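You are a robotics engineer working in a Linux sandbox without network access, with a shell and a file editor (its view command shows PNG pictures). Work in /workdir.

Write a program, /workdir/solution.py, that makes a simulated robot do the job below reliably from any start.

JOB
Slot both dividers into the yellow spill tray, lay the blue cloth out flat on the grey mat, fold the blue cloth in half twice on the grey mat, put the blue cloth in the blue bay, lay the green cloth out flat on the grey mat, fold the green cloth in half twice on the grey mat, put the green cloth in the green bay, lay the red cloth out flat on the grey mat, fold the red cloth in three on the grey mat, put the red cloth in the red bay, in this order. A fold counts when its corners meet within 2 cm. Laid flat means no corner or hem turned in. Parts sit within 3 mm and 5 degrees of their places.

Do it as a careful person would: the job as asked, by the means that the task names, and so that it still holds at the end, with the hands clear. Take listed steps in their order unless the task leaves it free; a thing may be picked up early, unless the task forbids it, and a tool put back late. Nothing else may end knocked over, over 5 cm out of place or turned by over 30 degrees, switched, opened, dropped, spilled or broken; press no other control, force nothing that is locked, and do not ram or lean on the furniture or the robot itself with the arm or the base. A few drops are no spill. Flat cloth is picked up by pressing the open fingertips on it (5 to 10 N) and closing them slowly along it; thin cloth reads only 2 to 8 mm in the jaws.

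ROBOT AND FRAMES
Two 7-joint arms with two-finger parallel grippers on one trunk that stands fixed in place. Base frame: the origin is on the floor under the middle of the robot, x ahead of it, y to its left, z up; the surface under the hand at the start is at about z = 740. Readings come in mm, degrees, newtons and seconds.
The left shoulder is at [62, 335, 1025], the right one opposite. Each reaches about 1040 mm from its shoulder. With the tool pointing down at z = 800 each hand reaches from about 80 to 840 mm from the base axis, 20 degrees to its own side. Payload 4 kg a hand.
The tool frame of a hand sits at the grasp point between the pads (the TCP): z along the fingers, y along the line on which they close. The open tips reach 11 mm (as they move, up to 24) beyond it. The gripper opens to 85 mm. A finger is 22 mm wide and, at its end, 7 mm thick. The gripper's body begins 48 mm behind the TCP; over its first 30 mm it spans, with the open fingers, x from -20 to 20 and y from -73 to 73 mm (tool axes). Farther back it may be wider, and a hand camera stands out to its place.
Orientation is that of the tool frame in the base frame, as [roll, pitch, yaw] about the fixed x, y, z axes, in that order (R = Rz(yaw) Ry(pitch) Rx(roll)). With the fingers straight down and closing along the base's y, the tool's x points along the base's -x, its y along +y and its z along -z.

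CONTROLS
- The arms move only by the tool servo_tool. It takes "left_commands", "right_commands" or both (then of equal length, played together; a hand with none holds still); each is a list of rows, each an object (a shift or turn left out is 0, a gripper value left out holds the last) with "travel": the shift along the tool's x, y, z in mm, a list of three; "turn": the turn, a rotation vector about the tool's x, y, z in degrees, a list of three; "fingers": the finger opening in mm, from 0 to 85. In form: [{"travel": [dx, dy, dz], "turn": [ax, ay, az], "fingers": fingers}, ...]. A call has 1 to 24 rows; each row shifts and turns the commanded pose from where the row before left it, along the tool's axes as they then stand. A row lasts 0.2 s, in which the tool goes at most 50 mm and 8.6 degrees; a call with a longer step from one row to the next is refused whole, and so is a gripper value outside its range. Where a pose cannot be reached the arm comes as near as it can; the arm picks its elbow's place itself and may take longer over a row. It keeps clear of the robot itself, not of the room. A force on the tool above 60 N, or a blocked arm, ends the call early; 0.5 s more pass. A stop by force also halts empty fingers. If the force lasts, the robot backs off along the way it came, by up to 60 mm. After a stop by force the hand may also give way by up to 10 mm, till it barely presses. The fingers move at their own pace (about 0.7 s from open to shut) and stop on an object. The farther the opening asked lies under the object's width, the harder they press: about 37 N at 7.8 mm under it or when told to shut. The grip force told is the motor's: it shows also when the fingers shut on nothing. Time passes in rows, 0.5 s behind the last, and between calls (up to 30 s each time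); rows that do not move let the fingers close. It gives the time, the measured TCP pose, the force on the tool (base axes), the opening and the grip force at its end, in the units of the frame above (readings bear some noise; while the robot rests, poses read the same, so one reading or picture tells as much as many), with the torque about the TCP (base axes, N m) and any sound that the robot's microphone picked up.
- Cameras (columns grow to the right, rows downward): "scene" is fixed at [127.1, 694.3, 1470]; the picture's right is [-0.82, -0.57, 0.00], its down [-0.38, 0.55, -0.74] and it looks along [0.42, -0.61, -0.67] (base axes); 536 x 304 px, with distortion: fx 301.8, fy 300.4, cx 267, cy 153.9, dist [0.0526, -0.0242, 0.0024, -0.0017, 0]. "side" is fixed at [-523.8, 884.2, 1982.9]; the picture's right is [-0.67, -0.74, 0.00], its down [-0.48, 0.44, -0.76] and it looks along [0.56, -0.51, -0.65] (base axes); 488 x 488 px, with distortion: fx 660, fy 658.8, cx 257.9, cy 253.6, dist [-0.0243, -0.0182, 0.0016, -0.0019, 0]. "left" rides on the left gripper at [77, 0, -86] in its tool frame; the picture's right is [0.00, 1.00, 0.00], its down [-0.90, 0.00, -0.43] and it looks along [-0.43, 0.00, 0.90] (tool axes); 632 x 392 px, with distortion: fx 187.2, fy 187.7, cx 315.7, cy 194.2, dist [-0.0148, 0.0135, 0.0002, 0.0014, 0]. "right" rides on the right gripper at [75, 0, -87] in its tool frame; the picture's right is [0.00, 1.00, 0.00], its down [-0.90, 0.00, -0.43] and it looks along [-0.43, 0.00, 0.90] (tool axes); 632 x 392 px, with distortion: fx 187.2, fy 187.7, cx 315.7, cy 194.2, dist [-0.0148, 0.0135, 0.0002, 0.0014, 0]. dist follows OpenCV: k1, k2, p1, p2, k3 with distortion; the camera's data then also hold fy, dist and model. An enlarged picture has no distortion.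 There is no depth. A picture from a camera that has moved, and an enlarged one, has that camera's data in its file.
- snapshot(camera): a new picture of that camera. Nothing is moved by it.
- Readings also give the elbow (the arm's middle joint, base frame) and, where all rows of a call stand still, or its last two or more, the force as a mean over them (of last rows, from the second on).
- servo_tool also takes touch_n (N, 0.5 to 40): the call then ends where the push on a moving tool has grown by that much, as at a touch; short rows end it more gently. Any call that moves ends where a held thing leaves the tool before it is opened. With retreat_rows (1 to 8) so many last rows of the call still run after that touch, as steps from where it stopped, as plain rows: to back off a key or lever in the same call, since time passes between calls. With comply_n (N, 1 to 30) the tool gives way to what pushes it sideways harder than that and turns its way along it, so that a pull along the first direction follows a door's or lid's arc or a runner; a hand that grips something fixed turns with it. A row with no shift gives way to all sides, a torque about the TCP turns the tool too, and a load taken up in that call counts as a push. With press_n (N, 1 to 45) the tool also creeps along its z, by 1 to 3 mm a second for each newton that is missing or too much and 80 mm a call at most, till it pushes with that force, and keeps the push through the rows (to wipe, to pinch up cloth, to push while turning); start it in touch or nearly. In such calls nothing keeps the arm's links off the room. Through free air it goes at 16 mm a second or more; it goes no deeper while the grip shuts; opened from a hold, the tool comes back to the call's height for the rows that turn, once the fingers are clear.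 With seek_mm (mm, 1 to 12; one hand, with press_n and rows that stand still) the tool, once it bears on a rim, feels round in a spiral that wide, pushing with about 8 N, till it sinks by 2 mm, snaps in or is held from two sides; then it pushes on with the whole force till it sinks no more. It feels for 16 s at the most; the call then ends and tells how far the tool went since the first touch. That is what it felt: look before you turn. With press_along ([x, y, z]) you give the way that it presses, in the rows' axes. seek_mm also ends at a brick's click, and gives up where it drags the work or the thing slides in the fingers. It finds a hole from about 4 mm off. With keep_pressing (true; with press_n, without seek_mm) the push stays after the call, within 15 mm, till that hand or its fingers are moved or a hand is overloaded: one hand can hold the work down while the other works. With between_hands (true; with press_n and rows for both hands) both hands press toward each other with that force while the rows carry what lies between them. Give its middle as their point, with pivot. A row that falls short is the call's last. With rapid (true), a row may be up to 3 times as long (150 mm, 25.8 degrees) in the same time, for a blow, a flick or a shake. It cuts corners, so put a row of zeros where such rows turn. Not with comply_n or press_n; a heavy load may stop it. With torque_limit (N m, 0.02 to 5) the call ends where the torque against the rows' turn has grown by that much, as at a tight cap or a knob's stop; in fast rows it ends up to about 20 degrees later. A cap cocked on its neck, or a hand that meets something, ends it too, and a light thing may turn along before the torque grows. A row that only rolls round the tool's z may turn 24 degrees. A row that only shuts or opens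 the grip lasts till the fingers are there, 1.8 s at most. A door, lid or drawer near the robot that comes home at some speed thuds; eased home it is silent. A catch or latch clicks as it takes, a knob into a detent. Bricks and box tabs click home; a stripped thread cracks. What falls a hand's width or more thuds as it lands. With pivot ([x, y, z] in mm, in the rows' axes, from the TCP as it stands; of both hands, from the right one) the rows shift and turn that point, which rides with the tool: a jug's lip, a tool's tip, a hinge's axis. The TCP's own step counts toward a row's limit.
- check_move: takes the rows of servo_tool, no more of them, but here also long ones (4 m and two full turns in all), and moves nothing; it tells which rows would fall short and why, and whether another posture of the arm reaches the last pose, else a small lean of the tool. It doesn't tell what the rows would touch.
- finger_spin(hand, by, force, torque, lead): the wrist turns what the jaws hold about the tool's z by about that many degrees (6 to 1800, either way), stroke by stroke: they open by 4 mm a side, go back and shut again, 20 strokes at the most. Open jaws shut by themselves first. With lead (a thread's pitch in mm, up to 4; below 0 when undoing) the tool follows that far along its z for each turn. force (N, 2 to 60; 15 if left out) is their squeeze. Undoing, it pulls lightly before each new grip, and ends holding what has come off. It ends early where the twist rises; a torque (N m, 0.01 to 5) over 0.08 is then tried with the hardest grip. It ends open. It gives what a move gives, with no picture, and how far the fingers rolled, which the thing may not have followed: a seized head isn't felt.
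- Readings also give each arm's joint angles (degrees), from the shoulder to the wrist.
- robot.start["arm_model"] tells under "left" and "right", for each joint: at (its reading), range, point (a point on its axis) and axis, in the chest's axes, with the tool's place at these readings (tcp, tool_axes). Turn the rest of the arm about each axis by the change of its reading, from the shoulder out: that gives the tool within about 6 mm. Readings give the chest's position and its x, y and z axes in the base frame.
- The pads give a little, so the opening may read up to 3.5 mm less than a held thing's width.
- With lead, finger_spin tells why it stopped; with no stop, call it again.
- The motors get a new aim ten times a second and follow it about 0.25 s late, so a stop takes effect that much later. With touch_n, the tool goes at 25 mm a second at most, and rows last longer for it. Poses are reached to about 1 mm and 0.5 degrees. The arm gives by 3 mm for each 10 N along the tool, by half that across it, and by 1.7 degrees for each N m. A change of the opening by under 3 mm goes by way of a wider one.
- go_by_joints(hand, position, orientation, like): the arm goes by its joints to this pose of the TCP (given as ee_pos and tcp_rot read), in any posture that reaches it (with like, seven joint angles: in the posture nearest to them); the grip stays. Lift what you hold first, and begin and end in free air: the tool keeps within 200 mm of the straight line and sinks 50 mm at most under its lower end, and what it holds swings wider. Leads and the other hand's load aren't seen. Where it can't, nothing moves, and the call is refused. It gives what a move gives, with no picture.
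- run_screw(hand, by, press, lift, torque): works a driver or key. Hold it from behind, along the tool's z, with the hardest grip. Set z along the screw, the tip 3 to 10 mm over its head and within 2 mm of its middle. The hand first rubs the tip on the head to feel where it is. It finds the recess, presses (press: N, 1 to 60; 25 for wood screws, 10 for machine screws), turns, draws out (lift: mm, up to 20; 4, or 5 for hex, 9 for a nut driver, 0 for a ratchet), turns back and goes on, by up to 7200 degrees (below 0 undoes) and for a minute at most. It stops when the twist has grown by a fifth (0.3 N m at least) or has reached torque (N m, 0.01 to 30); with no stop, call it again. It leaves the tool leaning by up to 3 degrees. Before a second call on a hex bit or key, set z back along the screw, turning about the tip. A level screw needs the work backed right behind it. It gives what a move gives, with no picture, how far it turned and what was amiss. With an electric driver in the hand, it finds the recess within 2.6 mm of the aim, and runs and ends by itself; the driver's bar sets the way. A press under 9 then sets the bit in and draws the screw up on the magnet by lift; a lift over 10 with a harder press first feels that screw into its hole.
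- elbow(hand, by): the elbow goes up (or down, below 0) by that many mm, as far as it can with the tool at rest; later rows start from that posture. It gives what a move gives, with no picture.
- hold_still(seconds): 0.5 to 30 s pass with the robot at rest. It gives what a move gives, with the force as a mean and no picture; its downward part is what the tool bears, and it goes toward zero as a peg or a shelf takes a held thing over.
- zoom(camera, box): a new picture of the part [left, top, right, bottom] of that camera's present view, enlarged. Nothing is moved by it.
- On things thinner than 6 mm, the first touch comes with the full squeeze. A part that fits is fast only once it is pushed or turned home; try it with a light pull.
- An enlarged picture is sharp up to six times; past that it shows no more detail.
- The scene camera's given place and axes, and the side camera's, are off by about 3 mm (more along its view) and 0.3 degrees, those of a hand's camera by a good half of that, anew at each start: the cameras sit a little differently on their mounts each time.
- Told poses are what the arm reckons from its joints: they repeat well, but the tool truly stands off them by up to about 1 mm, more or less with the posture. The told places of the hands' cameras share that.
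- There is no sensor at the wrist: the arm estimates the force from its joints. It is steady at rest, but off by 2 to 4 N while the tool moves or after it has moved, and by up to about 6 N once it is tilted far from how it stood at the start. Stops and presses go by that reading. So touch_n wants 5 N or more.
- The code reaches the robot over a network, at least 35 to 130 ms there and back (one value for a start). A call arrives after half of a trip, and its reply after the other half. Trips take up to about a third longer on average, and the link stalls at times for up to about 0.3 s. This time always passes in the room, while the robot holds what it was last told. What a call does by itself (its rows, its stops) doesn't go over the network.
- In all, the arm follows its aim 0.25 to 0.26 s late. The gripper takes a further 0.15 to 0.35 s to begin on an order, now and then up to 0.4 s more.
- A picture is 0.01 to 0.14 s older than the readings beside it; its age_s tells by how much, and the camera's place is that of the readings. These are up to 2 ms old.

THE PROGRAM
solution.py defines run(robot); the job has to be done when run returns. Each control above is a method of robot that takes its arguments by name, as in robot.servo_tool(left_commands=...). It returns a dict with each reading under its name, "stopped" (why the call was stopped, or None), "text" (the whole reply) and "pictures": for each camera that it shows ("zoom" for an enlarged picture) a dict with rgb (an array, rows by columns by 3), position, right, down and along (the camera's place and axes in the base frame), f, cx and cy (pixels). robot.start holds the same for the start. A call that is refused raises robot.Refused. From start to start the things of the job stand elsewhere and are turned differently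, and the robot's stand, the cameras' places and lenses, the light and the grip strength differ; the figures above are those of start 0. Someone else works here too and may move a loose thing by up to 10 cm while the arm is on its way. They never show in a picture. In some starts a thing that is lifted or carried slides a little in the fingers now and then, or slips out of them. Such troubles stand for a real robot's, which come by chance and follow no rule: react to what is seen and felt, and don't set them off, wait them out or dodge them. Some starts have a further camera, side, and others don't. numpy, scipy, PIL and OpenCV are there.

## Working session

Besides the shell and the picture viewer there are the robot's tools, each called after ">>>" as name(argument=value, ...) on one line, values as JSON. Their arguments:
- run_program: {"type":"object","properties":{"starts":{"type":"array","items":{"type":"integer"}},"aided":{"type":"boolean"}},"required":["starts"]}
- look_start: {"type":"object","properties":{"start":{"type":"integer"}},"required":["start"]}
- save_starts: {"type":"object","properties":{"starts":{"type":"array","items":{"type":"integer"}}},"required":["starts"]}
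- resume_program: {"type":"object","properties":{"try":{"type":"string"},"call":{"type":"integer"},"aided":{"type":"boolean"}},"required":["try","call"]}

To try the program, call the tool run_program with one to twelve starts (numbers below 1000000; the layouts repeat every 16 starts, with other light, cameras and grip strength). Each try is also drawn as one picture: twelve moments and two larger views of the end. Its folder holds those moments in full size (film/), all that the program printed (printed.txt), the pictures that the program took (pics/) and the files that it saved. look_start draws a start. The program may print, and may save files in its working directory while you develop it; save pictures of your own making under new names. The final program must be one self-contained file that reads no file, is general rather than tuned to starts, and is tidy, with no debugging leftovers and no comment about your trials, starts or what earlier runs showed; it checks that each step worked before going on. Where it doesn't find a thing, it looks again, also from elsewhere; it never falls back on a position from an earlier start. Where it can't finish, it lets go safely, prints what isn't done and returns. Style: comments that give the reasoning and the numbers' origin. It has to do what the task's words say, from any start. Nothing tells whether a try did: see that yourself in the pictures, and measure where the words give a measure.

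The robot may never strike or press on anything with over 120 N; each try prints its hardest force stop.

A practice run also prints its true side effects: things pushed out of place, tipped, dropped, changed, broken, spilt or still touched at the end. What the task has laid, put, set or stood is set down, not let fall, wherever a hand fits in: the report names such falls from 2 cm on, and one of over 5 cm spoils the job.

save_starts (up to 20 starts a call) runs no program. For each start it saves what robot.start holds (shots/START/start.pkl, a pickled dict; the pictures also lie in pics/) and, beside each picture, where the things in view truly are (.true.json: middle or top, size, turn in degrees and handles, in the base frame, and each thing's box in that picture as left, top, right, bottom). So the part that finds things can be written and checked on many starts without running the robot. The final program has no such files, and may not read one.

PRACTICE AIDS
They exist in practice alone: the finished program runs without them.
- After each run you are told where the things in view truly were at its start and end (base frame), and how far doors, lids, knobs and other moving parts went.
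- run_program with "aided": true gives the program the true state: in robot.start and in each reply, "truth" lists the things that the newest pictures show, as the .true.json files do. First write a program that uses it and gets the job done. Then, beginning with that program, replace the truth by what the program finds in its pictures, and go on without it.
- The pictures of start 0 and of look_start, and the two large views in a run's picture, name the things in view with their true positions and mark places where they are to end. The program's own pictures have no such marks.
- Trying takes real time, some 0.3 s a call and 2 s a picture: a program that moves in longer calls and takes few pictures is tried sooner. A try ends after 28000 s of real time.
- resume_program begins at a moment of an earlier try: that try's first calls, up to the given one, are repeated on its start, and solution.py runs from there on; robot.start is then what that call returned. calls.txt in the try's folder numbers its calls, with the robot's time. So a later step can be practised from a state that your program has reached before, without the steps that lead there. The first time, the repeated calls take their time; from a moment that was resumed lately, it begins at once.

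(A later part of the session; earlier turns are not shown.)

```bash
cd /workdir && cat dev/b_cloth_see.py && cat dev/d_cloth.py
```

```text
# ---------------------------------------------------------------- seeing cloth

def tints(rgb):
    """Log colour ratios red/green and blue/green, with the cast of the white and grey surfaces taken out."""
    logs = np.log(cv2.GaussianBlur(rgb.astype(np.float32), (0, 0), 0.7) + 6)
    ratios = np.stack([logs[..., 0] - logs[..., 1], logs[..., 2] - logs[..., 1]], -1)
    plain = (np.abs(ratios) < 0.3).all(-1) & (rgb[..., 1] > 60) & (rgb.max(-1) < 250)
    return ratios - (np.median(ratios[plain], axis=0) if plain.sum() > 100 else 0)


def colour_strength(rgb, colour):
    """How strongly each pixel shows the colour: near 0 on table and mat, near 1 on the thing."""
    red, blue = np.moveaxis(tints(rgb), -1, 0)
    if colour == 'blue':
        return np.minimum((blue - red) / 1.1, np.minimum(-red / 0.45, blue / 0.25))
    if colour == 'green':
        return np.minimum(-red / 0.6, -blue / 0.35)
    if colour == 'red':
        return np.minimum(red / 0.85, (red + 2 * blue) / 0.6)
    return np.minimum(-blue / 0.8, (red + 0.3) / 0.3) * (red < -blue)


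def resample(points, spacing):
    closed = np.vstack([points, points[:1]])
    run = vec(0, np.cumsum(np.linalg.norm(np.diff(closed, axis=0), axis=1)))
    at = np.linspace(0, run[-1], max(int(run[-1] / spacing), 8), endpoint=False)
    return np.stack([np.interp(at, run, closed[:, k]) for k in (0, 1)], -1)


def fit_line(points):
    """Middle, direction (first point to last) and greatest deviation of the best line."""
    middle = points.mean(0)
    direction = np.linalg.svd(points - middle, full_matrices=False)[2][0]
    direction = direction * np.sign(direction @ (points[-1] - points[0]) + 1e-9)
    return middle, direction, np.abs((points - middle) @ normal(direction)).max()


def crossing(p, u, q, v):
    return p + u * ((q - p) @ normal(v)) / (u @ normal(v) + 1e-12)


class Shape:
    """A cloth's outline on the table: points 1 mm apart, counter-clockwise seen from above."""

    def __init__(self, plan, mask, mat):
        self.plan, self.mask = plan, mask
        contour = max(cv2.findContours(mask.astype(np.uint8), cv2.RETR_EXTERNAL, cv2.CHAIN_APPROX_NONE)[0], key=len)
        points = ndimage.gaussian_filter1d(plan.to_mm(contour[:, 0]), 1.2, axis=0, mode='wrap')
        area = cv2.contourArea(points.astype(np.float32), True)
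        self.outline = resample(points if area > 0 else points[::-1], 1.)
        self.area = abs(area)
        self.centre = plan.xy[mask].mean(0)
        tangent = np.roll(self.outline, -6, 0) - np.roll(self.outline, 6, 0)
        self.inward = np.stack([-tangent[:, 1], tangent[:, 0]], -1) / (np.linalg.norm(tangent, axis=1)[:, None] + 1e-9)
        self.shadow = self._shadow(mat)
        self.whole = plan.seen[ndimage.binary_dilation(mask, iterations=3)].all()
        self.corners = self._corners()
        self.quad = self._quad()
        self.sides = np.linalg.norm(np.roll(self.quad, -1, 0) - self.quad, axis=1)
        self.missing = np.linalg.norm(self.outline - self.quad[:, None], axis=2).min(1)

    def brightness(self, grid):
        return sample(self.plan.pic, np.dstack([grid, np.full(grid.shape[:2], self.plan.z)]))[0].astype(float).sum(-1) + 1

    def _shadow(self, mat):
        """How much darker the ground is just beside the outline than 15 mm out. A single layer
        lying flat casts next to no shadow; a fold stands some mm high and does."""
        off_mat = (np.abs(self.plan.xy - mat[:2]) - MAT / 2).max(-1)
        grey = self.plan.rgb.astype(float).sum(-1) + 1
        free = self.plan.seen & (ndimage.distance_transform_edt(~self.mask) * self.plan.cell > 12)
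        inside, outside = (grey[free & (np.abs(off_mat - d) < 4)] for d in (-9, 9))
        darker = np.median(inside) / np.median(outside) if min(len(inside), len(outside)) > 200 else 1.
        grid = self.outline[:, None] - vec(2.5, 3.5, 4.5, 14, 16, 18)[:, None] * self.inward[:, None]
        off_mat = (np.abs(grid - mat[:2]) - MAT / 2).max(-1)
        grey = self.brightness(grid) / np.where(off_mat < 0, darker, 1)
        shadow = 1 - grey[:, :3].mean(1) / np.median(grey[:, 3:], axis=1)
        # At the mat's border the ground's own brightness is in doubt.
        shadow[(np.abs(off_mat[:, [1, 4]]) < 4).any(1)] = 0.04
        return ndimage.median_filter(shadow, 21, mode='wrap')

    def span(self, index, start, end):
        return np.arange(index + start, index + end, np.sign(end - start)) % len(self.outline)

    def bend(self, reach):
        before, after = self.outline - np.roll(self.outline, reach, 0), np.roll(self.outline, -reach, 0) - self.outline
        return np.degrees(np.arctan2(before[:, 0] * after[:, 1] - before[:, 1] * after[:, 0], (before * after).sum(1)))

    def _corners(self):
        """The outline's convex corners. The cloth's own are sharp right angles that cast no shadow;
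        where a fold meets a hem, one side has a shadow or the angle is another."""
        bend = self.bend(8)
        turning = bend + self.bend(4)
        found = []
        for i in np.flatnonzero((turning == ndimage.maximum_filter1d(turning, 21, mode='wrap')) & (bend > 28)):
            (p, u, _), (q, v, _) = (fit_line(self.outline[self.span(i, 3 * w, 22 * w)]) for w in (-1, 1))
            tip = crossing(p, u, q, v)
            if norm(tip - self.outline[i]) > 12:
                tip = self.outline[i]
            angle = np.degrees(np.arccos(np.clip(u @ v, -1, 1)))
            blunt = np.linalg.norm(self.outline[self.span(i, -6, 7)] - tip, axis=1).min()
            shadow = max(self.shadow[(i + 17 * w) % len(bend)] for w in (-1, 1))
            hems = {}
            for w in (-1, 1):
                way = self.span(i, 12 * w, 330 * w)
                ends = (np.abs(bend[way]) > 24) | (self.shadow[way] > 0.16)
                hems[w] = 12 + int(np.argmax(ends) if ends.any() else len(way))
            doubt = max(abs(angle - 91) / 12, shadow / 0.1, blunt / 2.5, 22 / min(hems.values()))
            found.append(dict(index=i, tip=tip, sides={-1: u, 1: v}, angle=angle, hems=hems, doubt=doubt))
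        return found

    def _quad(self):
        """The four-sided figure that the middle parts of the outline's sides span, counter-clockwise."""
        quad = cv2.boxPoints(cv2.minAreaRect(self.outline.astype(np.float32))).astype(float)
        quad = quad if cv2.contourArea(quad.astype(np.float32), True) > 0 else quad[::-1]
        lines = []
        for a, b in zip(quad, np.roll(quad, -1, 0)):
            run, depth = (self.outline - a) @ unit(b - a) / norm(b - a), (self.outline - a) @ normal(unit(b - a))
            points = self.outline[(np.abs(run - 0.5) < 0.38) & (depth < 30) & (self.inward @ normal(unit(b - a)) > 0.7)]
            if len(points) < 20:
                return quad
            line = cv2.fitLine(points.astype(np.float32), cv2.DIST_HUBER, 1., 0.01, 0.01)[:, 0].astype(float)
            lines.append((line[2:], line[:2]))
        return np.array([crossing(*lines[k - 1], *lines[k]) for k in range(4)])

    def edge(self, direction):
        """The quad's corners, beginning with the two of the side that faces this way."""
        return np.roll(self.quad, -int(np.argmax((self.quad + np.roll(self.quad, -1, 0)) @ direction)), 0)


def find_cloth(pic, colour, centre, mat, keep_out=None):
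    """The largest patch of the colour round the centre, or None. keep_out masks places by their xy."""
    plan = Plan(pic, centre[:2] - 300, centre[:2] + 300, centre[2], 0.5)
    strength = sample(pic, np.dstack([plan.xy, np.full(plan.seen.shape, plan.z)]), colour_strength(pic['rgb'], colour))[0]
    mask = (strength > 0.42) & plan.seen
    if keep_out is not None:
        mask &= ~keep_out(plan.xy)
    mask = cv2.morphologyEx(mask.astype(np.uint8), cv2.MORPH_CLOSE, np.ones((5, 5)))
    labels, count = ndimage.label(ndimage.binary_fill_holes(mask))
    if not count:
        return None
    sizes = np.bincount(labels.ravel())[1:] * plan.cell ** 2
    # Even a tight heap covers a tenth of the cloth's area.
    return Shape(plan, labels == sizes.argmax() + 1, mat) if sizes.max() > 3000 else None


# ---------------------------------------------------------------- handling cloth

TIP = 24.  # The shut fingertips end this far beyond the TCP.
P = dict(stow_bite=38., stow_held=32., bite=38., held=32., side1=14., side2=22., tilt=3., force=7., apex=0.75, spread_tilt=4., pin=13., slant=30.)


def tip_pose(point, z, rot):
    """The pose with the shut fingertips over the point and their lowest edge at height z."""
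    return vec(point, z + 11 * abs(rot[2, 0]) + 7 * abs(rot[2, 1])) - TIP * rot[:, 2], rot


class Grip:
    """A pinch: the open jaws come down with their middle at `first` and shut at `point`, along
    `inward`. With a tilt, the finger on the side away from `inward` is the lower one."""

    def __init__(self, first, point, inward, width, tilt=0., lean_cost=0.5):
        self.first, self.point, self.inward, self.width = first, point, inward, width
        self.tilt, self.lean_cost = tilt, lean_cost


def pleat(point, across):
    """Both fingers on the cloth. The crease that this leaves runs into the cloth and lies down again."""
    return Grip(point, point, across, 38.)


def hem_grip(edge, inward, pinned=False, bite=None, lean_cost=0.5):
    """A pinch square to an edge, with the outer finger on the table beside it. The plain one draws
    the top layer toward the edge. In the pinned one the inner finger stays put while the outer
    one shoves all layers into the jaws, and the rest of the cloth lies still."""
    bite = bite or P['bite']
    first = edge + (bite - 8) / 2 * inward
    return Grip(first, edge + bite * inward if pinned else first, inward, bite + 8, P['tilt'] if pinned else 2., lean_cost)


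class Cloth:
    def __init__(self, rig, room, colour, size):
        self.rig, self.room, self.colour, self.size = rig, room, colour, vec(size)
        self.mat, self.z = room.mat[:2], room.mat[2]
        self.place = self.held = room.cloths[colour]
        self.ahead = X

    # -- looking

    def look(self, radius=195., height=1., hand='left', in_tray=False):
        rig = self.rig
        for _ in range(3):
            centre = vec(self.place, self.z + height)
            self.room.present(hand, rig.view_pose(hand, centre, 400, 0))
            pic = rig.close_up(hand, ring(centre, radius, self.z))
            shape = find_cloth(pic, self.colour, centre, self.mat, None if in_tray else self.room.over_tray)
            if shape is not None:
                self.place = (shape.outline.min(0) + shape.outline.max(0)) / 2
                if shape.whole:
                    return shape
            radius = max(radius + 40, 195)
        raise Trouble('the %s cloth is not to be seen' % self.colour)

    # -- planning and doing one move of the cloth

    def ways(self, hand, grip, track):
        """All ways in which the hand can take the grip and follow the track of (place, height over
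        the mat, swing about the vertical): a list of (cost, poses, bodies)."""
        rig, found = self.rig, []
        # The hand leans only about the closing line, so that both fingers touch.
        for side, lean in itertools.product((90, -90), (0, 8, -8, 16, -16, 24, -24, 32, -32)):
            spin = heading(grip.inward) + side
            rot = tipped(grip.tilt, heading(grip.inward)) @ hand_down(spin, lean, spin)
            poses, cost, swung = [tip_pose(grip.point, self.z, rot)], grip.lean_cost * abs(lean), 0
            bodies = [body(rig.chain[hand], *poses[0])]
            for xy, height, swing, *slant in track:
                if bodies[-1] is None:
                    break
                turned = (tipped(*slant) if slant else np.eye(3)) @ turn_about(UP, swing) @ rot
                for extra in (0, 8, -8, 16, -16, 24, -24):
                    pose = tip_pose(xy, self.z + height, tipped(extra, rig.outward(hand, xy)) @ turned)
                    spheres = body(rig.chain[hand], *pose)
                    if spheres is not None:
                        break
                # The wrist must not have to go round the other way, which would wring the cloth.
                wrung = abs(rig.tilt_and_spin(hand, *pose)[3] - rig.tilt_and_spin(hand, *poses[-1])[3] - swing + swung) > 120
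                poses.append(pose)
                bodies.append(None if wrung else spheres)
                cost, swung = cost + 0.15 * abs(extra), swing
            if bodies[-1] is not None:
                found.append((cost, poses, bodies))
        return found

    def plan(self, choices):
        """The best of the choices, each (cost, {hand: (grip, track)}, anything), as
        ({hand: (grip, poses)}, anything); or None."""
        best, least = None, np.inf
        for cost, jobs, note in sorted(choices, key=lambda c: c[0]):
            if cost >= least:
                break
            for ways in itertools.product(*(self.ways(h, *job) for h, job in jobs.items())):
                total = cost + sum(w[0] for w in ways)
                if total >= least:
                    continue
                room = min(map(clearance, ways[0][2], ways[1][2])) if len(ways) == 2 else 50
                total += max(30 - room, 0)
                if room > 15 and total < least:
                    best, least = ({h: (jobs[h][0], w[1]) for h, w in zip(jobs, ways)}, note), total
        return best

    def work_jaws(self, jobs, start, end, shifts, force):
        """With the fingertips pressed on the cloth, go from one opening to another while the hands shift."""
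        rig = self.rig
        # The push must have built up before the fingers begin to move.
        rig.play({h: [{'fingers': float(start[h])}] * 8 for h in jobs}, press_n=force)
        for _ in range(4):
            left = {h: (end - rig.gap(h)) / (end - start[h]) for h in jobs}
            count = max(int(max(abs(end - rig.gap(h)) for h in jobs) // 4), 1)
            rows = {h: [{'fingers': float(f), 'travel': (rig.rot(h).T @ vec(shifts[h], 0) * left[h] / count).tolist()}
                        for f in np.linspace(min(rig.gap(h), 85), end, count + 1)[1:]] * any(map(norm, shifts.values())) + [{'fingers': float(end)}]
                    for h in jobs}
            # A call may end early where cloth slips about between the fingers.
            if not rig.play(rows, press_n=force):
                return

    def pinch(self, jobs):
        rig = self.rig
        widths = {h: grip.width for h, (grip, _) in jobs.items()}
        shoves = {h: grip.point - grip.first for h, (grip, _) in jobs.items()}
        firsts = {h: (poses[0][0] - vec(shoves[h], -1), poses[0][1]) for h, (_, poses) in jobs.items()}
        if self.room.approach(firsts, widths):
            self.work_jaws(jobs, widths, 0, shoves, P['force'])
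            # Empty jaws read 0.1 mm or less, a single hem 1.6 or more.
            if all(rig.gap(h) > 0.5 for h in jobs):
                return True
            rig.set_fingers(jobs, 30)
        rig.move({h: (rig.pos(h) + 70 * UP, None) for h in jobs})
        return False

    def carry(self, jobs, step):
        """Follow the tracks to their ends even if a hand loses its hold, so that nothing is let fall."""
        self.rig.follow({h: poses[1:] for h, (_, poses) in jobs.items()}, step)

    def spread(self, rots, points, aheads, layers):
        """Turn out the hem that lies ahead of each point: one finger pins the cloth there while
        the jaws open, and the other one goes forward, low over the cloth."""
        rig, ways = self.rig, {}
        for h, rot in rots.items():
            level = unit(vec(-normal(aheads[h]), 0) * (rot[:2, 2] @ -normal(aheads[h])) + rot[2, 2] * UP)
            closing = vec(aheads[h], 0) * np.sign(rot[:2, 1] @ aheads[h])
            rot = tipped(P['spread_tilt'], heading(aheads[h])) @ np.column_stack([np.cross(closing, level), closing, level])
            ways[h] = [tip_pose(points[h], self.z + 2 * layers + z, rot) for z in (30, 1)]
        rig.move({h: way[0] for h, way in ways.items()})
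        rig.set_fingers(ways, 0)
        rig.move({h: way[1] for h, way in ways.items()}, step=25)
        self.work_jaws(ways, dict.fromkeys(ways, 0), 52, {h: 26 * aheads[h] for h in ways}, 5.)
        rig.move({h: (rig.pos(h) + 70 * UP, None) for h in ways})

    def let_go(self, jobs, ahead, layers):
        """Let the held hem fall forward and spread it, since it keeps the crease of the pinch."""
        rig = self.rig
        tips = {h: (rig.pos(h) + TIP * rig.rot(h)[:, 2])[:2] for h in jobs}
        rig.move({h: (rig.pos(h) + vec(12 * ahead, 0), None) for h in jobs}, step=3, fingers=28)
        rig.move({h: (rig.pos(h) + 28 * UP, None) for h in jobs})
        self.spread({h: rig.rot(h) for h in jobs}, {h: tips[h] - P['pin'] * ahead for h in jobs}, dict.fromkeys(jobs, ahead), layers)

    # -- laying out

    def drag_out(self, point, across):
        """Lift the cloth by one place till it hangs free, and trail it across the mat."""
        x, choices = np.clip(self.mat[0], 400, 450), []
        for turned, (hand, side) in itertools.product((0, 45, -45, 90), (('left', 1), ('right', -1))):
            grip = pleat(point, along(heading(across) + turned))
            swing = wrap(-heading(grip.inward), 180)
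            path = ((330, norm(self.size)), (20, 90), (-120, 8)) if side > 0 else ((-190, norm(self.size) + 10), (60, 100), (200, 8))
            track = [(point, 150, 0)] + [(vec(x, self.mat[1] + y), z, swing) for y, z in path]
            choices.append((abs(turned) / 2 + 40 * (side < 0), {hand: (grip, track)}, None))
        plan = self.plan(choices)
        if plan is None:
            return False
        if self.pinch(plan[0]):
            self.carry(plan[0], 42)
            hand = next(iter(plan[0]))
            self.rig.set_fingers([hand], 40)
            self.rig.move({hand: (self.rig.pos(hand) + 75 * UP, None)})
            self.place, self.held = self.mat + 45 * Y, self.rig.pos(hand)[:2]
        return True

    def lay(self, grips, spacing, hem):
        """Lift the cloth by two places of a hem, the first at a corner and the second `spacing` mm
        along it, and trail it onto the mat. `hem` is the hem's length if both are at corners.
        The cloth is turned over by this, so that the pinched hem ends on top, where it can be spread."""
        choices, e = [], unit(grips[1].point - grips[0].point)
        inward = normal(e) * np.sign(normal(e) @ (grips[0].inward + grips[1].inward))
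        for (ahead, cost), order, turns in itertools.product(((-Y, 0), (X, 8), (-X, 16)), (HANDS, HANDS[::-1]), (0, 1)):
            swing = wrap(heading(ahead) - heading(inward))
            swing -= turns * 360 * np.sign(swing)
            # The mat is longer along y, and so the cloth is to lie.
            wide, deep = self.size[::-1] if ahead[0] else self.size
            if abs(swing) > 190 or (hem and hem != wide):
                continue
            onward = turn_about(UP, swing)[:2, :2] @ e
            first = self.mat - (spacing if hem else wide - 28) / 2 * onward
            hang = (self.size.sum() - hem if hem else np.hypot(self.size.max(), self.size.max() - spacing)) - 25
            back, end = (185 if ahead[0] else 240), deep / 2 - P['held']
            jobs, middle = {}, (grips[0].point + grips[1].point) / 2
            for h, grip, line in zip(order, grips, (first, first + spacing * onward)):
                # Half way to the mat, the hem has made half of its swing.
                halfway = (middle + first + spacing / 2 * onward - back * ahead) / 2 + turn_about(UP, swing / 2)[:2, :2] @ (grip.point - middle)
                twist = wrap(heading(inward) - heading(grip.inward))
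                jobs[h] = grip, [(grip.point, 140, 0), (halfway, hang + 30, (swing + twist) / 2)] + [
                    (line + s * ahead, z, swing + twist) for s, z in (
                        (-back, hang + 30), (20 - back, hang - 5), (end - 70, 50), (end - 30, 20), (end, 5))]
            choices.append((0.1 * abs(swing) + cost * (2 if self.size[0] != self.size[1] else 1), jobs, ahead))
        plan = self.plan(choices)
        if plan is None:
            return False
        if self.pinch(plan[0]):
            self.carry(plan[0], 42)
            self.let_go(*plan, 1)
            self.place, self.ahead = self.mat, plan[1]
        return True

    def hem_length(self, length):
        return self.size[np.abs(self.size - length).argmin()]

    def hems(self, shape):
        """The pairs of grips on a hem that the outline offers: (merit, grips, spacing, hem)."""
        found, count = [], len(shape.outline)
        if shape.area > 0.85 * self.size.prod():
            for k in range(4):
                a, b = shape.quad[k], shape.quad[(k + 1) % 4]
                e, hem = unit(b - a), self.hem_length(shape.sides[k] + 6)
                beside = np.abs((shape.outline - a) @ normal(e)) < 5
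                flaws = shape.missing[k] + shape.missing[(k + 1) % 4] + abs(shape.sides[k] - hem) + 100 * np.mean(shape.shadow[beside])
                points = [shape.outline[np.linalg.norm(shape.outline - p, axis=1).argmin()] for p in (a + 15 * e, b - 15 * e)]
                found.append((450 - 4 * flaws, [hem_grip(p, normal(e)) for p in points], norm(points[0] - points[1]), hem))
        own = [c for c in shape.corners if c['doubt'] < 1.8]
        for corner, way in itertools.product(own, (-1, 1)):
            def grips(distance):
                at = (corner['index'] + way * np.array([14, int(distance)])) % count
                line = shape.outline[shape.span(corner['index'], 14 * way, int(distance) * way)]
                return [hem_grip(shape.outline[i], shape.inward[i]) for i in at], np.linalg.norm(np.diff(line[::12], axis=0), axis=1).mean() * len(line) / 12
            for other in own:
                distance = (other['index'] - corner['index']) * way % count
                hem = self.hem_length(distance + 6)
                if abs(distance - hem) < 24 and corner['hems'][way] > distance - 25:
                    found.append((420 - 70 * (corner['doubt'] + other['doubt']), *grips(distance - 14), hem))
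            for distance in range(min(corner['hems'][way] - 10, 235), 100, -30):
                found.append((distance + 50 - 100 * max(corner['doubt'], 0.6), *grips(distance), None))
        return sorted(found, key=lambda f: -f[0])

    def flaws(self, shape):
        """By how many mm the outline departs from the flat cloth's: (along its sides, at each corner)."""
        quad = shape.edge(X)
        sides = np.linalg.norm(np.roll(quad, -1, 0) - quad, axis=1)
        return np.abs(sides - self.size[[1, 0, 1, 0]]).max(), shape.missing

    def on_mat(self, shape):
        return (np.abs(shape.outline - self.mat) < MAT / 2 + 2).all()

    def smooth(self, spots):
        """Spread each of the (corner, outward) with the hand that is nearer."""
        for corner, out in spots:
            grip = pleat(corner - 50 * out, out)
            plan = self.plan([(abs(self.rig.chain[h].shoulder[1] - corner[1]) / 20, {h: (grip, [(corner - 24 * out, 5, 0)])}, h) for h in HANDS])
            if plan:
                hand = plan[1]
                pos, rot = plan[0][hand][1][0]
                if self.room.approach({hand: (pos + 35 * UP, rot)}, {hand: 0}):
                    self.spread({hand: rot}, {hand: grip.point}, {hand: out}, 1)

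    def lay_flat(self):
        smoothed, dragged = False, False
        for _ in range(12):
            shape = self.look()
            sides, corners = self.flaws(shape)
            if sides < 18 and self.on_mat(shape) and shape.area > 0.92 * self.size.prod():
                if sides < 15 and corners.max() < (10 if smoothed else 6):
                    return shape
                if not smoothed:
                    self.smooth([(q, unit(q - shape.centre)) for q, m in zip(shape.quad, corners) if m > 5])
                    smoothed = True
                    continue
            smoothed = False
            if dragged:
                # What hung lowest is a corner of the cloth's own, and what was held is bunched up.
                for corner in shape.corners:
                    distance = norm(corner['tip'] - self.held)
                    corner['doubt'] *= 0.5 if distance > 0.82 * norm(self.size) else 2 if distance < 50 else 1
            # Dragging by one corner again and again rolls the cloth up, so after it any hem will do.
            hems = [h for h in self.hems(shape) if h[0] > (-50 if dragged else 50)]
            dragged = not any(self.lay(*h[1:]) for h in hems[:8])
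            if dragged:
                for corner in sorted(shape.corners, key=lambda c: c['doubt']):
                    way = max((-1, 1), key=corner['hems'].get)
                    at = (corner['index'] + 48 * way) % len(shape.outline)
                    if self.drag_out(shape.outline[at] + 14 * shape.inward[at], normal(shape.inward[at])):
                        break
        raise Trouble('the %s cloth does not lie flat' % self.colour)

    # -- folding and stowing

    def fold(self, a, b, to_a, to_b, layers, double=None):
        """Take the edge a-b (the cloth lies to its left) over to to_a-to_b, where `layers` will then lie."""
        e, to_e = unit(b - a), unit(to_b - to_a)
        swing, reach = wrap(heading(to_e) - heading(e)), norm(to_a + to_b - a - b) / 2
        spread = norm(b - a) / 2 - (P['side1'] if double is None else P['side2'])
        jobs = []
        for offset in (-spread, spread):
            edge = (a + b) / 2 + offset * e
            # Of two layers, a leaning finger lets the lower hem slip through; at the crease (far side) that does no harm.
            grip = hem_grip(edge, normal(e), True, lean_cost=3 if double is not None and offset * e @ double > 0 else 0.5)
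            end = (to_a + to_b) / 2 + offset * to_e - P['held'] * normal(to_e)
            low = 2 * layers + 4
            jobs.append((grip, [(grip.point + share * (end - grip.point), z, swing * share)
                                for share, z in ((0.08, 30), (0.5, P['apex'] * reach / 2), (0.9, low + 22), (1, low))]))
        plan = self.plan([(0, dict(zip(order, jobs)), normal(to_e)) for order in (HANDS, HANDS[::-1])])
        if plan is None or not self.pinch(plan[0]):
            return False
        self.carry(plan[0], 25)
        self.let_go(*plan, layers)
        return True

    def iron(self, a, b, layers):
        """Press the crease a-b (the cloth lies to its left) sharp with the open fingertips, so that the layers keep their places."""
        e, rig = unit(b - a), self.rig
        points = [p + 7 * normal(e) for p in ([(a + b) / 2] if norm(b - a) < 200 else [a + 58 * e, b - 58 * e])]
        for point in points:
            grip = Grip(point, point, e, 80.)
            plan = self.plan([(norm(rig.pos(h)[:2] - point) / 20, {h: (grip, [])}, h) for h in HANDS])
            if plan:
                hand = plan[1]
                pos, rot = plan[0][hand][1][0]
                # Opened this wide, the fingers are 10 mm shorter.
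                if self.room.approach({hand: (pos + (2 * layers - 5) * UP, rot)}, {hand: grip.width}):
                    rig.set_fingers([hand], *[grip.width] * 8, press_n=12)
                rig.move({hand: (rig.pos(hand) + 70 * UP, None)})

    def slide_in(self, a, b, length, bay):
        """Draw the folded cloth by the middle of its crease a-b over the tray's wall into the bay behind it."""
        grip = hem_grip((a + b) / 2, normal(unit(b - a)), True, bite=P['stow_bite'], lean_cost=3)
        swing, wall = wrap(90 - heading(grip.inward)), bay[1] + 88
        end = bay[1] - length / 2 + P['stow_held']
        track = [(grip.point, 12, 0)] + [(vec(bay[0], y), z, swing, slant, 90) for y, z, slant in (
            (wall + 45, 40, 10), (wall + 10, 52, P['slant']), (wall - 40, 52, P['slant']), (end - 6, 42, P['slant'] / 2), (end - 6, 20, 0), (end, bay[2] - self.z + 9, 0))]
        plan = self.plan([(0, {'right': (grip, track)}, None)])
        if plan is None or not self.pinch(plan[0]):
            return False
        self.carry(plan[0], 25)
        self.rig.set_fingers(plan[0], 30)
        self.rig.move({'right': (self.rig.pos('right') + 90 * UP, None)}, step=30)
        self.place = bay[:2]
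        return True

    def stow(self, a, b, length, bay, aheads):
        """Lift the folded cloth by the middle of the edge a-b and trail it into its bay, the same side up."""
        choices, inward = [], normal(unit(b - a))
        grip = hem_grip((a + b) / 2, inward, True, lean_cost=3)
        hang, floor = length - P['held'], bay[2] - self.z
        for ahead in aheads:
            swing = wrap(heading(ahead) - heading(-inward))
            end, tail = bay[:2] + (length / 2 - P['held'] + 5) * ahead, bay[:2] - (length / 2 + 8) * ahead
            track = [(grip.point + 0.3 * hang * inward, 0.7 * hang, 0), (grip.point + 0.8 * hang * inward, hang + 65, 0),
                     (tail, hang + 65, swing), (tail, floor + hang + 5, swing)]
            track += [(end - hang * s * ahead, floor + 8 + hang * z, swing) for s, z in ((0.75, 0.85), (0.3, 0.4), (0, 0))]
            choices.append((0.1 * abs(swing), {'right': (grip, track)}, None))
        plan = self.plan(choices)
        if plan is None or not self.pinch(plan[0]):
            return False
        self.carry(plan[0], 30)
        self.rig.set_fingers(plan[0], 40)
        self.rig.move({'right': (self.rig.pos('right') + 90 * UP, None)}, step=30)
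        self.place = bay[:2]
        return True
```

```bash
cd /workdir && cat dev/dbg.py dev/xlib.py dev/xroom.py dev/x9.py dev/x13.py dev/b.sh dev/l.sh
```

```text
# ======== DEV ONLY
import pickle, time, os, re, traceback, glob, json
np.set_printoptions(precision=1, suppress=True, linewidth=200)
TRUTH = {}; T0 = time.time(); NPIC = [0]; TAG = ['']
LOG = open('log.txt', 'w')
def log(*a):
    print('%4.0f' % (time.time() - T0), *a, file=LOG, flush=True)
_call = Rig.call
def call(self, control, **kw):
    r = _call(self, control, **kw)
    self.n = getattr(self, 'n', 0) + 1
    for t in r.get('truth') or []: TRUTH[t['name']] = t
    ex = [l for l in r['text'].split('\n') if not l.startswith(('left_', 'right_', 'chest', 'time_s', 'taken', 'stops so')) and 'joints allow' not in l and 'of its own' not in l]
    if control in ('zoom', 'snapshot'):
        pic = list(r['pictures'].values())[0]
        pickle.dump(dict(pic=pic, truth=r.get('truth'), tag=TAG[0], reply={k: v for k, v in self.reply.items() if k not in ('pictures', 'text', 'truth')}), open('p%03d.pkl' % self.n, 'wb'))
        log('#%d' % self.n, control, kw['camera'], TAG[0])
    else:
        hs = [h for h in HANDS if h + '_commands' in kw or kw.get('hand') == h]
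        log('#%d' % self.n, 't=%.1f' % r['time_s'], {k: v for k, v in kw.items() if 'commands' not in k and k not in ('position', 'orientation', 'like')} or '', *['%s p=%s F=%s gap=%s q=%s' % (h[0].upper(), self.pos(h), self.force(h), self.gap(h), np.round(r[h + '_joint angles']).astype(int)) for h in hs], ('!! ' + ' | '.join(ex)) if ex else '')
    return r
Rig.call = call
def dev_start(robot):
    if 'arm_model' not in robot.start:
        log('resumed', list(robot.start))
    for t in robot.start.get('truth') or []: TRUTH[t['name']] = t
    log(os.getcwd())
def tc(c): return np.array(TRUTH[c + ' cloth']['own_corners'], float)
def grasp_pose(rig, h, xy, closing, z, prefer=None):
    out = rig.outward(h, xy)
    prefer = out if prefer is None else prefer
    side = prefer + wrap(closing + 90 - prefer, 180)
    for lean in (0, 6, 12, 18, 24, 30):
        rot = hand_down(side, lean, out)
        pos = vec(xy, z) - 24 * rot[:, 2]
        if rig.reaches(h, pos, rot): return pos, rot
    raise Trouble('reach')
def pinch(rig, spec, width=40, force=7, prefer={}, z=741, lean=None):
    G = {h: grasp_pose(rig, h, xy, c, z, prefer.get(h)) for h, (xy, c) in spec.items()}
    if lean:
        G = {h: (p + 24 * r[:, 2] - 24 * (tipped(*lean) @ r)[:, 2] + [0, 0, 11 * np.sin(np.radians(abs(lean[0])))], tipped(*lean) @ r) for h, (p, r) in G.items()}
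    rig.move({h: [(vec(p[:2], max(830, min(rig.pos(h)[2], 880))), r), (p + [0, 0, 2], r)] for h, (p, r) in G.items()}, fingers=width)
    rig.set_fingers(spec, *[width] * 6, press_n=force)
    rig.play({h: [{'fingers': 0., 'travel': [0, 0, .01]}] + [{'travel': [0, 0, .01]}] * 4 for h in spec}, press_n=force)
def look(rig, c, X, half=190, h='left'):
    o = 'right' if h == 'left' else 'left'
    rig.move({h: rig.view_pose(h, X, 400, 0), o: (vec(X[0], X[1] - 280 * (1 if o == 'right' else -1), 930), hand_down(0))}, fingers=85)
    p = rig.close_up(h, ring(X, half, 741)); K = tc(c); log(c, K.tolist(), TRUTH[c + ' cloth']['lies_open'], TRUTH[c + ' cloth']['top_z'], 'edges', np.linalg.norm(K - np.roll(K, 1, 0), axis=1))
    return p
def intool(rig, c, hs):
    K = tc(c)
    log('   corner in tool', *['%s %s' % (h, rig.rot(h).T @ (K[np.argmin(np.linalg.norm(K - rig.pos(h), axis=1))] - rig.pos(h))) for h in hs])
def startno(): return int(re.findall(r'\d+', os.getcwd())[-1])
class Room:
    def __init__(self, rig):
        self.rig = rig
        self.mat = vec(TRUTH['grey mat']['top']); self.tray = vec(TRUTH['spill tray']['centre'])
        self.cloths = {c: vec(TRUTH[c + ' cloth']['centre'])[:2] for c in ('blue', 'green', 'red')}
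    def park(self, hand):
        return vec(420, self.mat[1] + (340 if hand == 'left' else -380), self.mat[2] + 220), hand_down(0)
    def travel(self, poses, fingers):
        rig = self.rig
        poses = {h: poses.get(h) or self.park(h) for h in HANDS}
        ways = {h: [pose] for h, pose in poses.items()}
        # Hands that are close together part before they turn, and turn before they come together.
        ends = [{h: (rig.pos(h), rig.rot(h)) for h in HANDS}, poses]
        for k, end in enumerate(ends):
            between = (end['left'][0] - end['right'][0])[:2]
            if norm(between) < 200:
                for h, side in zip(HANDS, (1, -1)):
                    pos, rot = end[h]
                    places = [pos + vec(side * (a * unit(between) + b * Y), 20) for a, b in ((50, 50), (25, 70), (0, 70), (0, 0))]
                    ways[h].insert(-1, (next((p for p in places if rig.reaches(h, p, rot)), pos), rot))
        return rig.move(ways, fingers=fingers)
    def present(self, hand, pose):
        rig = self.rig
        poses = {h: pose if h == hand else self.park(h) for h in HANDS}
        self.travel(poses, {hand: 60})
        for h in HANDS:
            if abs(rig.reply[h + '_joint angles'][2]) > 25:
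                try: rig.reset_posture(h, *poses[h])
                except rig.robot.Refused: log('REFUSED')
    def approach(self, poses, fingers):
        rig = self.rig
        self.travel({h: (vec(pos[:2], max(pos[2], self.mat[2] + 95)), rot) for h, (pos, rot) in poses.items()}, fingers)
        if any(norm((rig.pos(h) - pos)[:2]) > 8 for h, (pos, _) in poses.items()):
            return False
        rig.move(poses)
        return all(norm((rig.pos(h) - pos)[:2]) < 8 for h, (pos, _) in poses.items())
    def over_tray(self, xy):
        return (np.abs(xy - self.tray[:2]) < [178, 159]).all(-1)
def state(c, shape=None):
    K = tc(c); log('STATE', TRUTH[c + ' cloth']['lies_open'], TRUTH[c + ' cloth']['top_z'], 'edges', np.linalg.norm(K - np.roll(K, 1, 0), axis=1).round(), 'diag', round(norm(K[0] - K[2])), round(norm(K[1] - K[3])), K.astype(int).tolist())
    if shape: log('SEEN', round(shape.area), shape.sides.round(), shape.missing.round(), shape.quad.round().astype(int).tolist())
def op(s):
    TAG[0] = s; log('OP', s)
def make_rig(robot):
    dev_start(robot)
    if robot.start['time_s'] < 0.5: return Rig(robot)
    class S: pass
    s = S(); s.start = pickle.load(open('/workdir/shots/%d/start.pkl' % int(re.findall(r'start(\d+)', os.getcwd())[-1]), 'rb'))
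    rig = Rig(s); rig.robot, rig.reply = robot, robot.start
    for f in glob.glob('/workdir/shots/%d/pics/*.true.json' % int(re.findall(r'start(\d+)', os.getcwd())[-1])):
        for t in json.load(open(f))['things']: TRUTH.setdefault(t['name'], t)
    return rig
def variant():
    n = 0
    while True:
        try: os.close(os.open('/tmp/var%d' % n, os.O_CREAT | os.O_EXCL)); return n
        except FileExistsError: n += 1

SIZES = {'blue': (260, 260), 'green': (260, 260), 'red': (260, 300)}
def hook(cls, name, before=None, after=None):
    f = getattr(cls, name)
    def g(self, *a, **k):
        if before: before(self, *a, **k)
        r = f(self, *a, **k)
        if after: after(self, r, *a, **k)
        return r
    setattr(cls, name, g)
hook(Cloth, 'look', after=lambda s, r, *a, **k: state(s.colour, r))
hook(Cloth, 'plan', after=lambda s, r, *a: log('PLAN', r and [(h, round(np.degrees(np.arccos(-p[0][1][2, 2])))) for h, (g, p) in r[0].items()]))
hook(Cloth, 'lay', before=lambda s, g, d, hem: op('lay%d%s' % (d, 'W' if hem else '')))
hook(Cloth, 'drag_out', before=lambda s, *a: op('single'))
hook(Cloth, 'smooth', before=lambda s, a: op('smooth%d' % len(a)))
hook(Cloth, 'carry', after=lambda s, r, jobs, step: intool(s.rig, s.colour, list(jobs)))

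def peek(rig, name, point=None, radius=150, hands=()):
    """dev pictures: scene zoom round a point, and zooms of the fingertips"""
    old = TAG[0]; TAG[0] = name
    if point is not None:
        cam = SCENE[0]; uv = project(cam, np.vstack([ring(point, radius, point[2] - 40), ring(point, radius * .6, point[2] + 60)]))
        c = (uv.min(0) + uv.max(0)) / 2; hh = max(np.ptp(uv[:, 1]) / 2, np.ptp(uv[:, 0]) / 2 / 1.76); half = vec(hh * 1.76, hh)
        c = np.clip(c, half, vec(cam['rgb'].shape[1::-1]) - half)
        rig.call('zoom', camera='scene', box=np.round(vec(c - half, c + half)).astype(int).tolist())
    for h in hands:
        p = rig.pos(h) + 20 * rig.rot(h)[:, 2]
        rig.close_up(h, np.array([p + 55 * s * a for s in (1, -1) for a in rig.rot(h).T[:2]]))
    TAG[0] = old
SCENE = [None]
_mk = make_rig
def make_rig(robot):
    rig = _mk(robot)
    st = robot.start if robot.start['time_s'] < 0.5 else pickle.load(open('/workdir/shots/%d/start.pkl' % (int(re.findall(r'start(\d+)', os.getcwd())[-1])), 'rb'))
    SCENE[0] = st['pictures']['scene']
    return rig

def profile(rig, room, point, toward, hand='left', radius=75, elev=22, dist=190, tag='prof'):
    """dev: low view looking along the heading `toward`; fingers below the view"""
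    for el in (elev, elev + 8, elev + 16, elev + 24):
        d = vec(np.cos(np.radians(el)) * along(toward), -np.sin(np.radians(el)))
        for up in (0, 10, 20):
            rot = hand_down(toward + 180, 90 - el - 25 + up, toward) if up < 100 else None
            pos = point - dist * d - rot @ rig.mount[hand]['position']
            if rig.reaches(hand, pos, rot) and pos[2] > 775:
                rig.move({hand: [(pos + 80 * UP, rot), (pos, rot)]}, fingers=85)
                old = TAG[0]; TAG[0] = tag
                rig.close_up(hand, np.array([point + s * vec(radius * normal(along(toward)), 15) for s in (1, -1)])); TAG[0] = old
                rig.move({hand: (pos + 100 * UP, None)})
                return
    log('no profile')
def side_pose(rig, hand, point, toward, el=28, dist=300):
    for e in (el, el + 8, el + 16, el + 24):
        d = vec(np.cos(np.radians(e)) * along(toward), -np.sin(np.radians(e)))
        for up in (5, -5, -15):
            for flip in (0, 180):
                rot = hand_down(toward + flip, 90 - e + (up if flip == 0 else -25 - up), toward)
                pos = point - dist * d - rot @ rig.mount[hand]['position']
                if rig.reaches(hand, pos, rot) and pos[2] > 790: return pos, rot
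    raise Trouble('no side pose')
def shot(rig, hand, point, radius, tag):
    old = TAG[0]; TAG[0] = tag
    rig.close_up(hand, np.vstack([ring(point, radius, 741), point + 60 * UP])); TAG[0] = old

CUR = ['blue']
_call2 = Rig.call
def call3(self, control, **kw):
    r = _call2(self, control, **kw)
    if control == 'servo_tool' and CUR[0] and CUR[0] + ' cloth' in TRUTH: log('   K', tc(CUR[0]).astype(int).tolist())
    return r
Rig.call = call3
def profiles(rig, room, s, views, tag):
    """dev: low views of the lying cloth from the left/right"""
    for hand, toward in views:
        pts = s.outline; edge = pts[(pts @ along(toward)).argmin()]
        point = vec(s.centre + along(toward) * ((edge - s.centre) @ along(toward)), 748)
        try: pose = side_pose(rig, hand, point, toward, el=22, dist=280)
        except Trouble: continue
        room.travel({hand: (pose[0] + 60 * UP, pose[1])}, {hand: 85}); rig.move({hand: pose})
        old = TAG[0]; TAG[0] = tag; r = np.ptp(pts @ normal(along(toward))) / 2 + 8
        rig.close_up(hand, np.array([point + k * vec(r * normal(along(toward)), 15) for k in (1, -1)])); TAG[0] = old
        rig.move({hand: (pose[0] + 100 * UP, None)})
def run(robot):
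    rig = make_rig(robot); room = Room(rig)
    rng = np.random.default_rng(startno())
    for h in HANDS: rig.reset_posture(h, *room.park(h))
    for c in ('blue', 'green', 'red'):
        C = Cloth(rig, room, c, SIZES[c])
        s = C.lay_flat()
        def attempt(name, f, s, **k):
            for t in range(3):
                P.update(push=rng.integers(2), tilt=rng.choice([2.5, 4]), bite2=rng.choice([34, 40]))
                op(name + ' p%d t%d b%d' % (P['push'], P['tilt'], P['bite2'])); ok = f(s); s = C.look(**(k if ok else {}))
                if ok: break
            return s
        if c != 'red':
            def f1(s): Q = s.edge(X); return C.fold(Q[0], Q[1], Q[3], Q[2], 2)
            s = attempt('fold1', f1, s, radius=170, height=3)
            def f2(s): Q = s.edge(-Y); return C.fold(Q[0], Q[1], Q[3], Q[2], 4, True)
            s = attempt('fold2', f2, s, radius=150, height=5)
            def f3(s): Q = s.edge(-Y); return C.stow(Q[0], Q[1], norm(Q[2] - Q[1]), vec(TRUTH[c + ' bay']['top']), [-Y, X, -X, Y])
        else:
            def f1(s): Q = s.edge(Y); return C.fold(Q[0], Q[1], Q[0] + .64 * (Q[3] - Q[0]), Q[1] + .64 * (Q[2] - Q[1]), 2)
            s = attempt('third1', f1, s, radius=170, height=3)
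            def f2(s): Q = s.edge(-Y); return C.fold(Q[0], Q[1], Q[3], Q[2], 3)
            s = attempt('third2', f2, s, radius=170, height=4)
            def f3(s): Q = s.edge(X); return C.stow(Q[0], Q[1], norm(Q[2] - Q[1]), vec(TRUTH[c + ' bay']['top']), [X, -X])
        attempt('stow', f3, s, hand='right', in_tray=True, radius=150, height=8)
def run(robot):
    rig = make_rig(robot); room = Room(rig)
    C = Cloth(rig, room, 'blue', SIZES['blue']); C.place = C.mat + vec(-65, 65)
    s = C.look(radius=150, height=5)
    Q = s.edge(-Y); op('iron'); C.iron(Q[0], Q[1], 4)
    s = C.look(radius=150, height=5)
    profiles(rig, room, s, [('left', 0)], 'p2')
    Q = s.edge(-Y); op('stow'); C.slide_in(Q[0], Q[1], norm(Q[2] - Q[1]), vec(TRUTH['blue bay']['top']))
    C.look(hand='right', in_tray=True, radius=120, height=8)
cd /workdir; cat dev/a_core.py dev/b_cloth_see.py dev/d_cloth.py dev/dbg.py dev/xlib.py dev/xroom.py dev/$1.py > solution.py; (cd /tmp; python3 -c "exec(open('/workdir/solution.py').read())"); date
# short log of the newest run
cd /workdir; d=$(ls -d runs/* | tail -1); echo $d; date; grep -E "${1:-OP|STATE|press_n|!!}" $d/log.txt | sed -E "s/q=\[[^]]*\]//g; s/\{'press_n': ([0-9]+)\}/p\1/; s/^ *[0-9]+ //; s/ +/ /g" | cut -c1-170
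```

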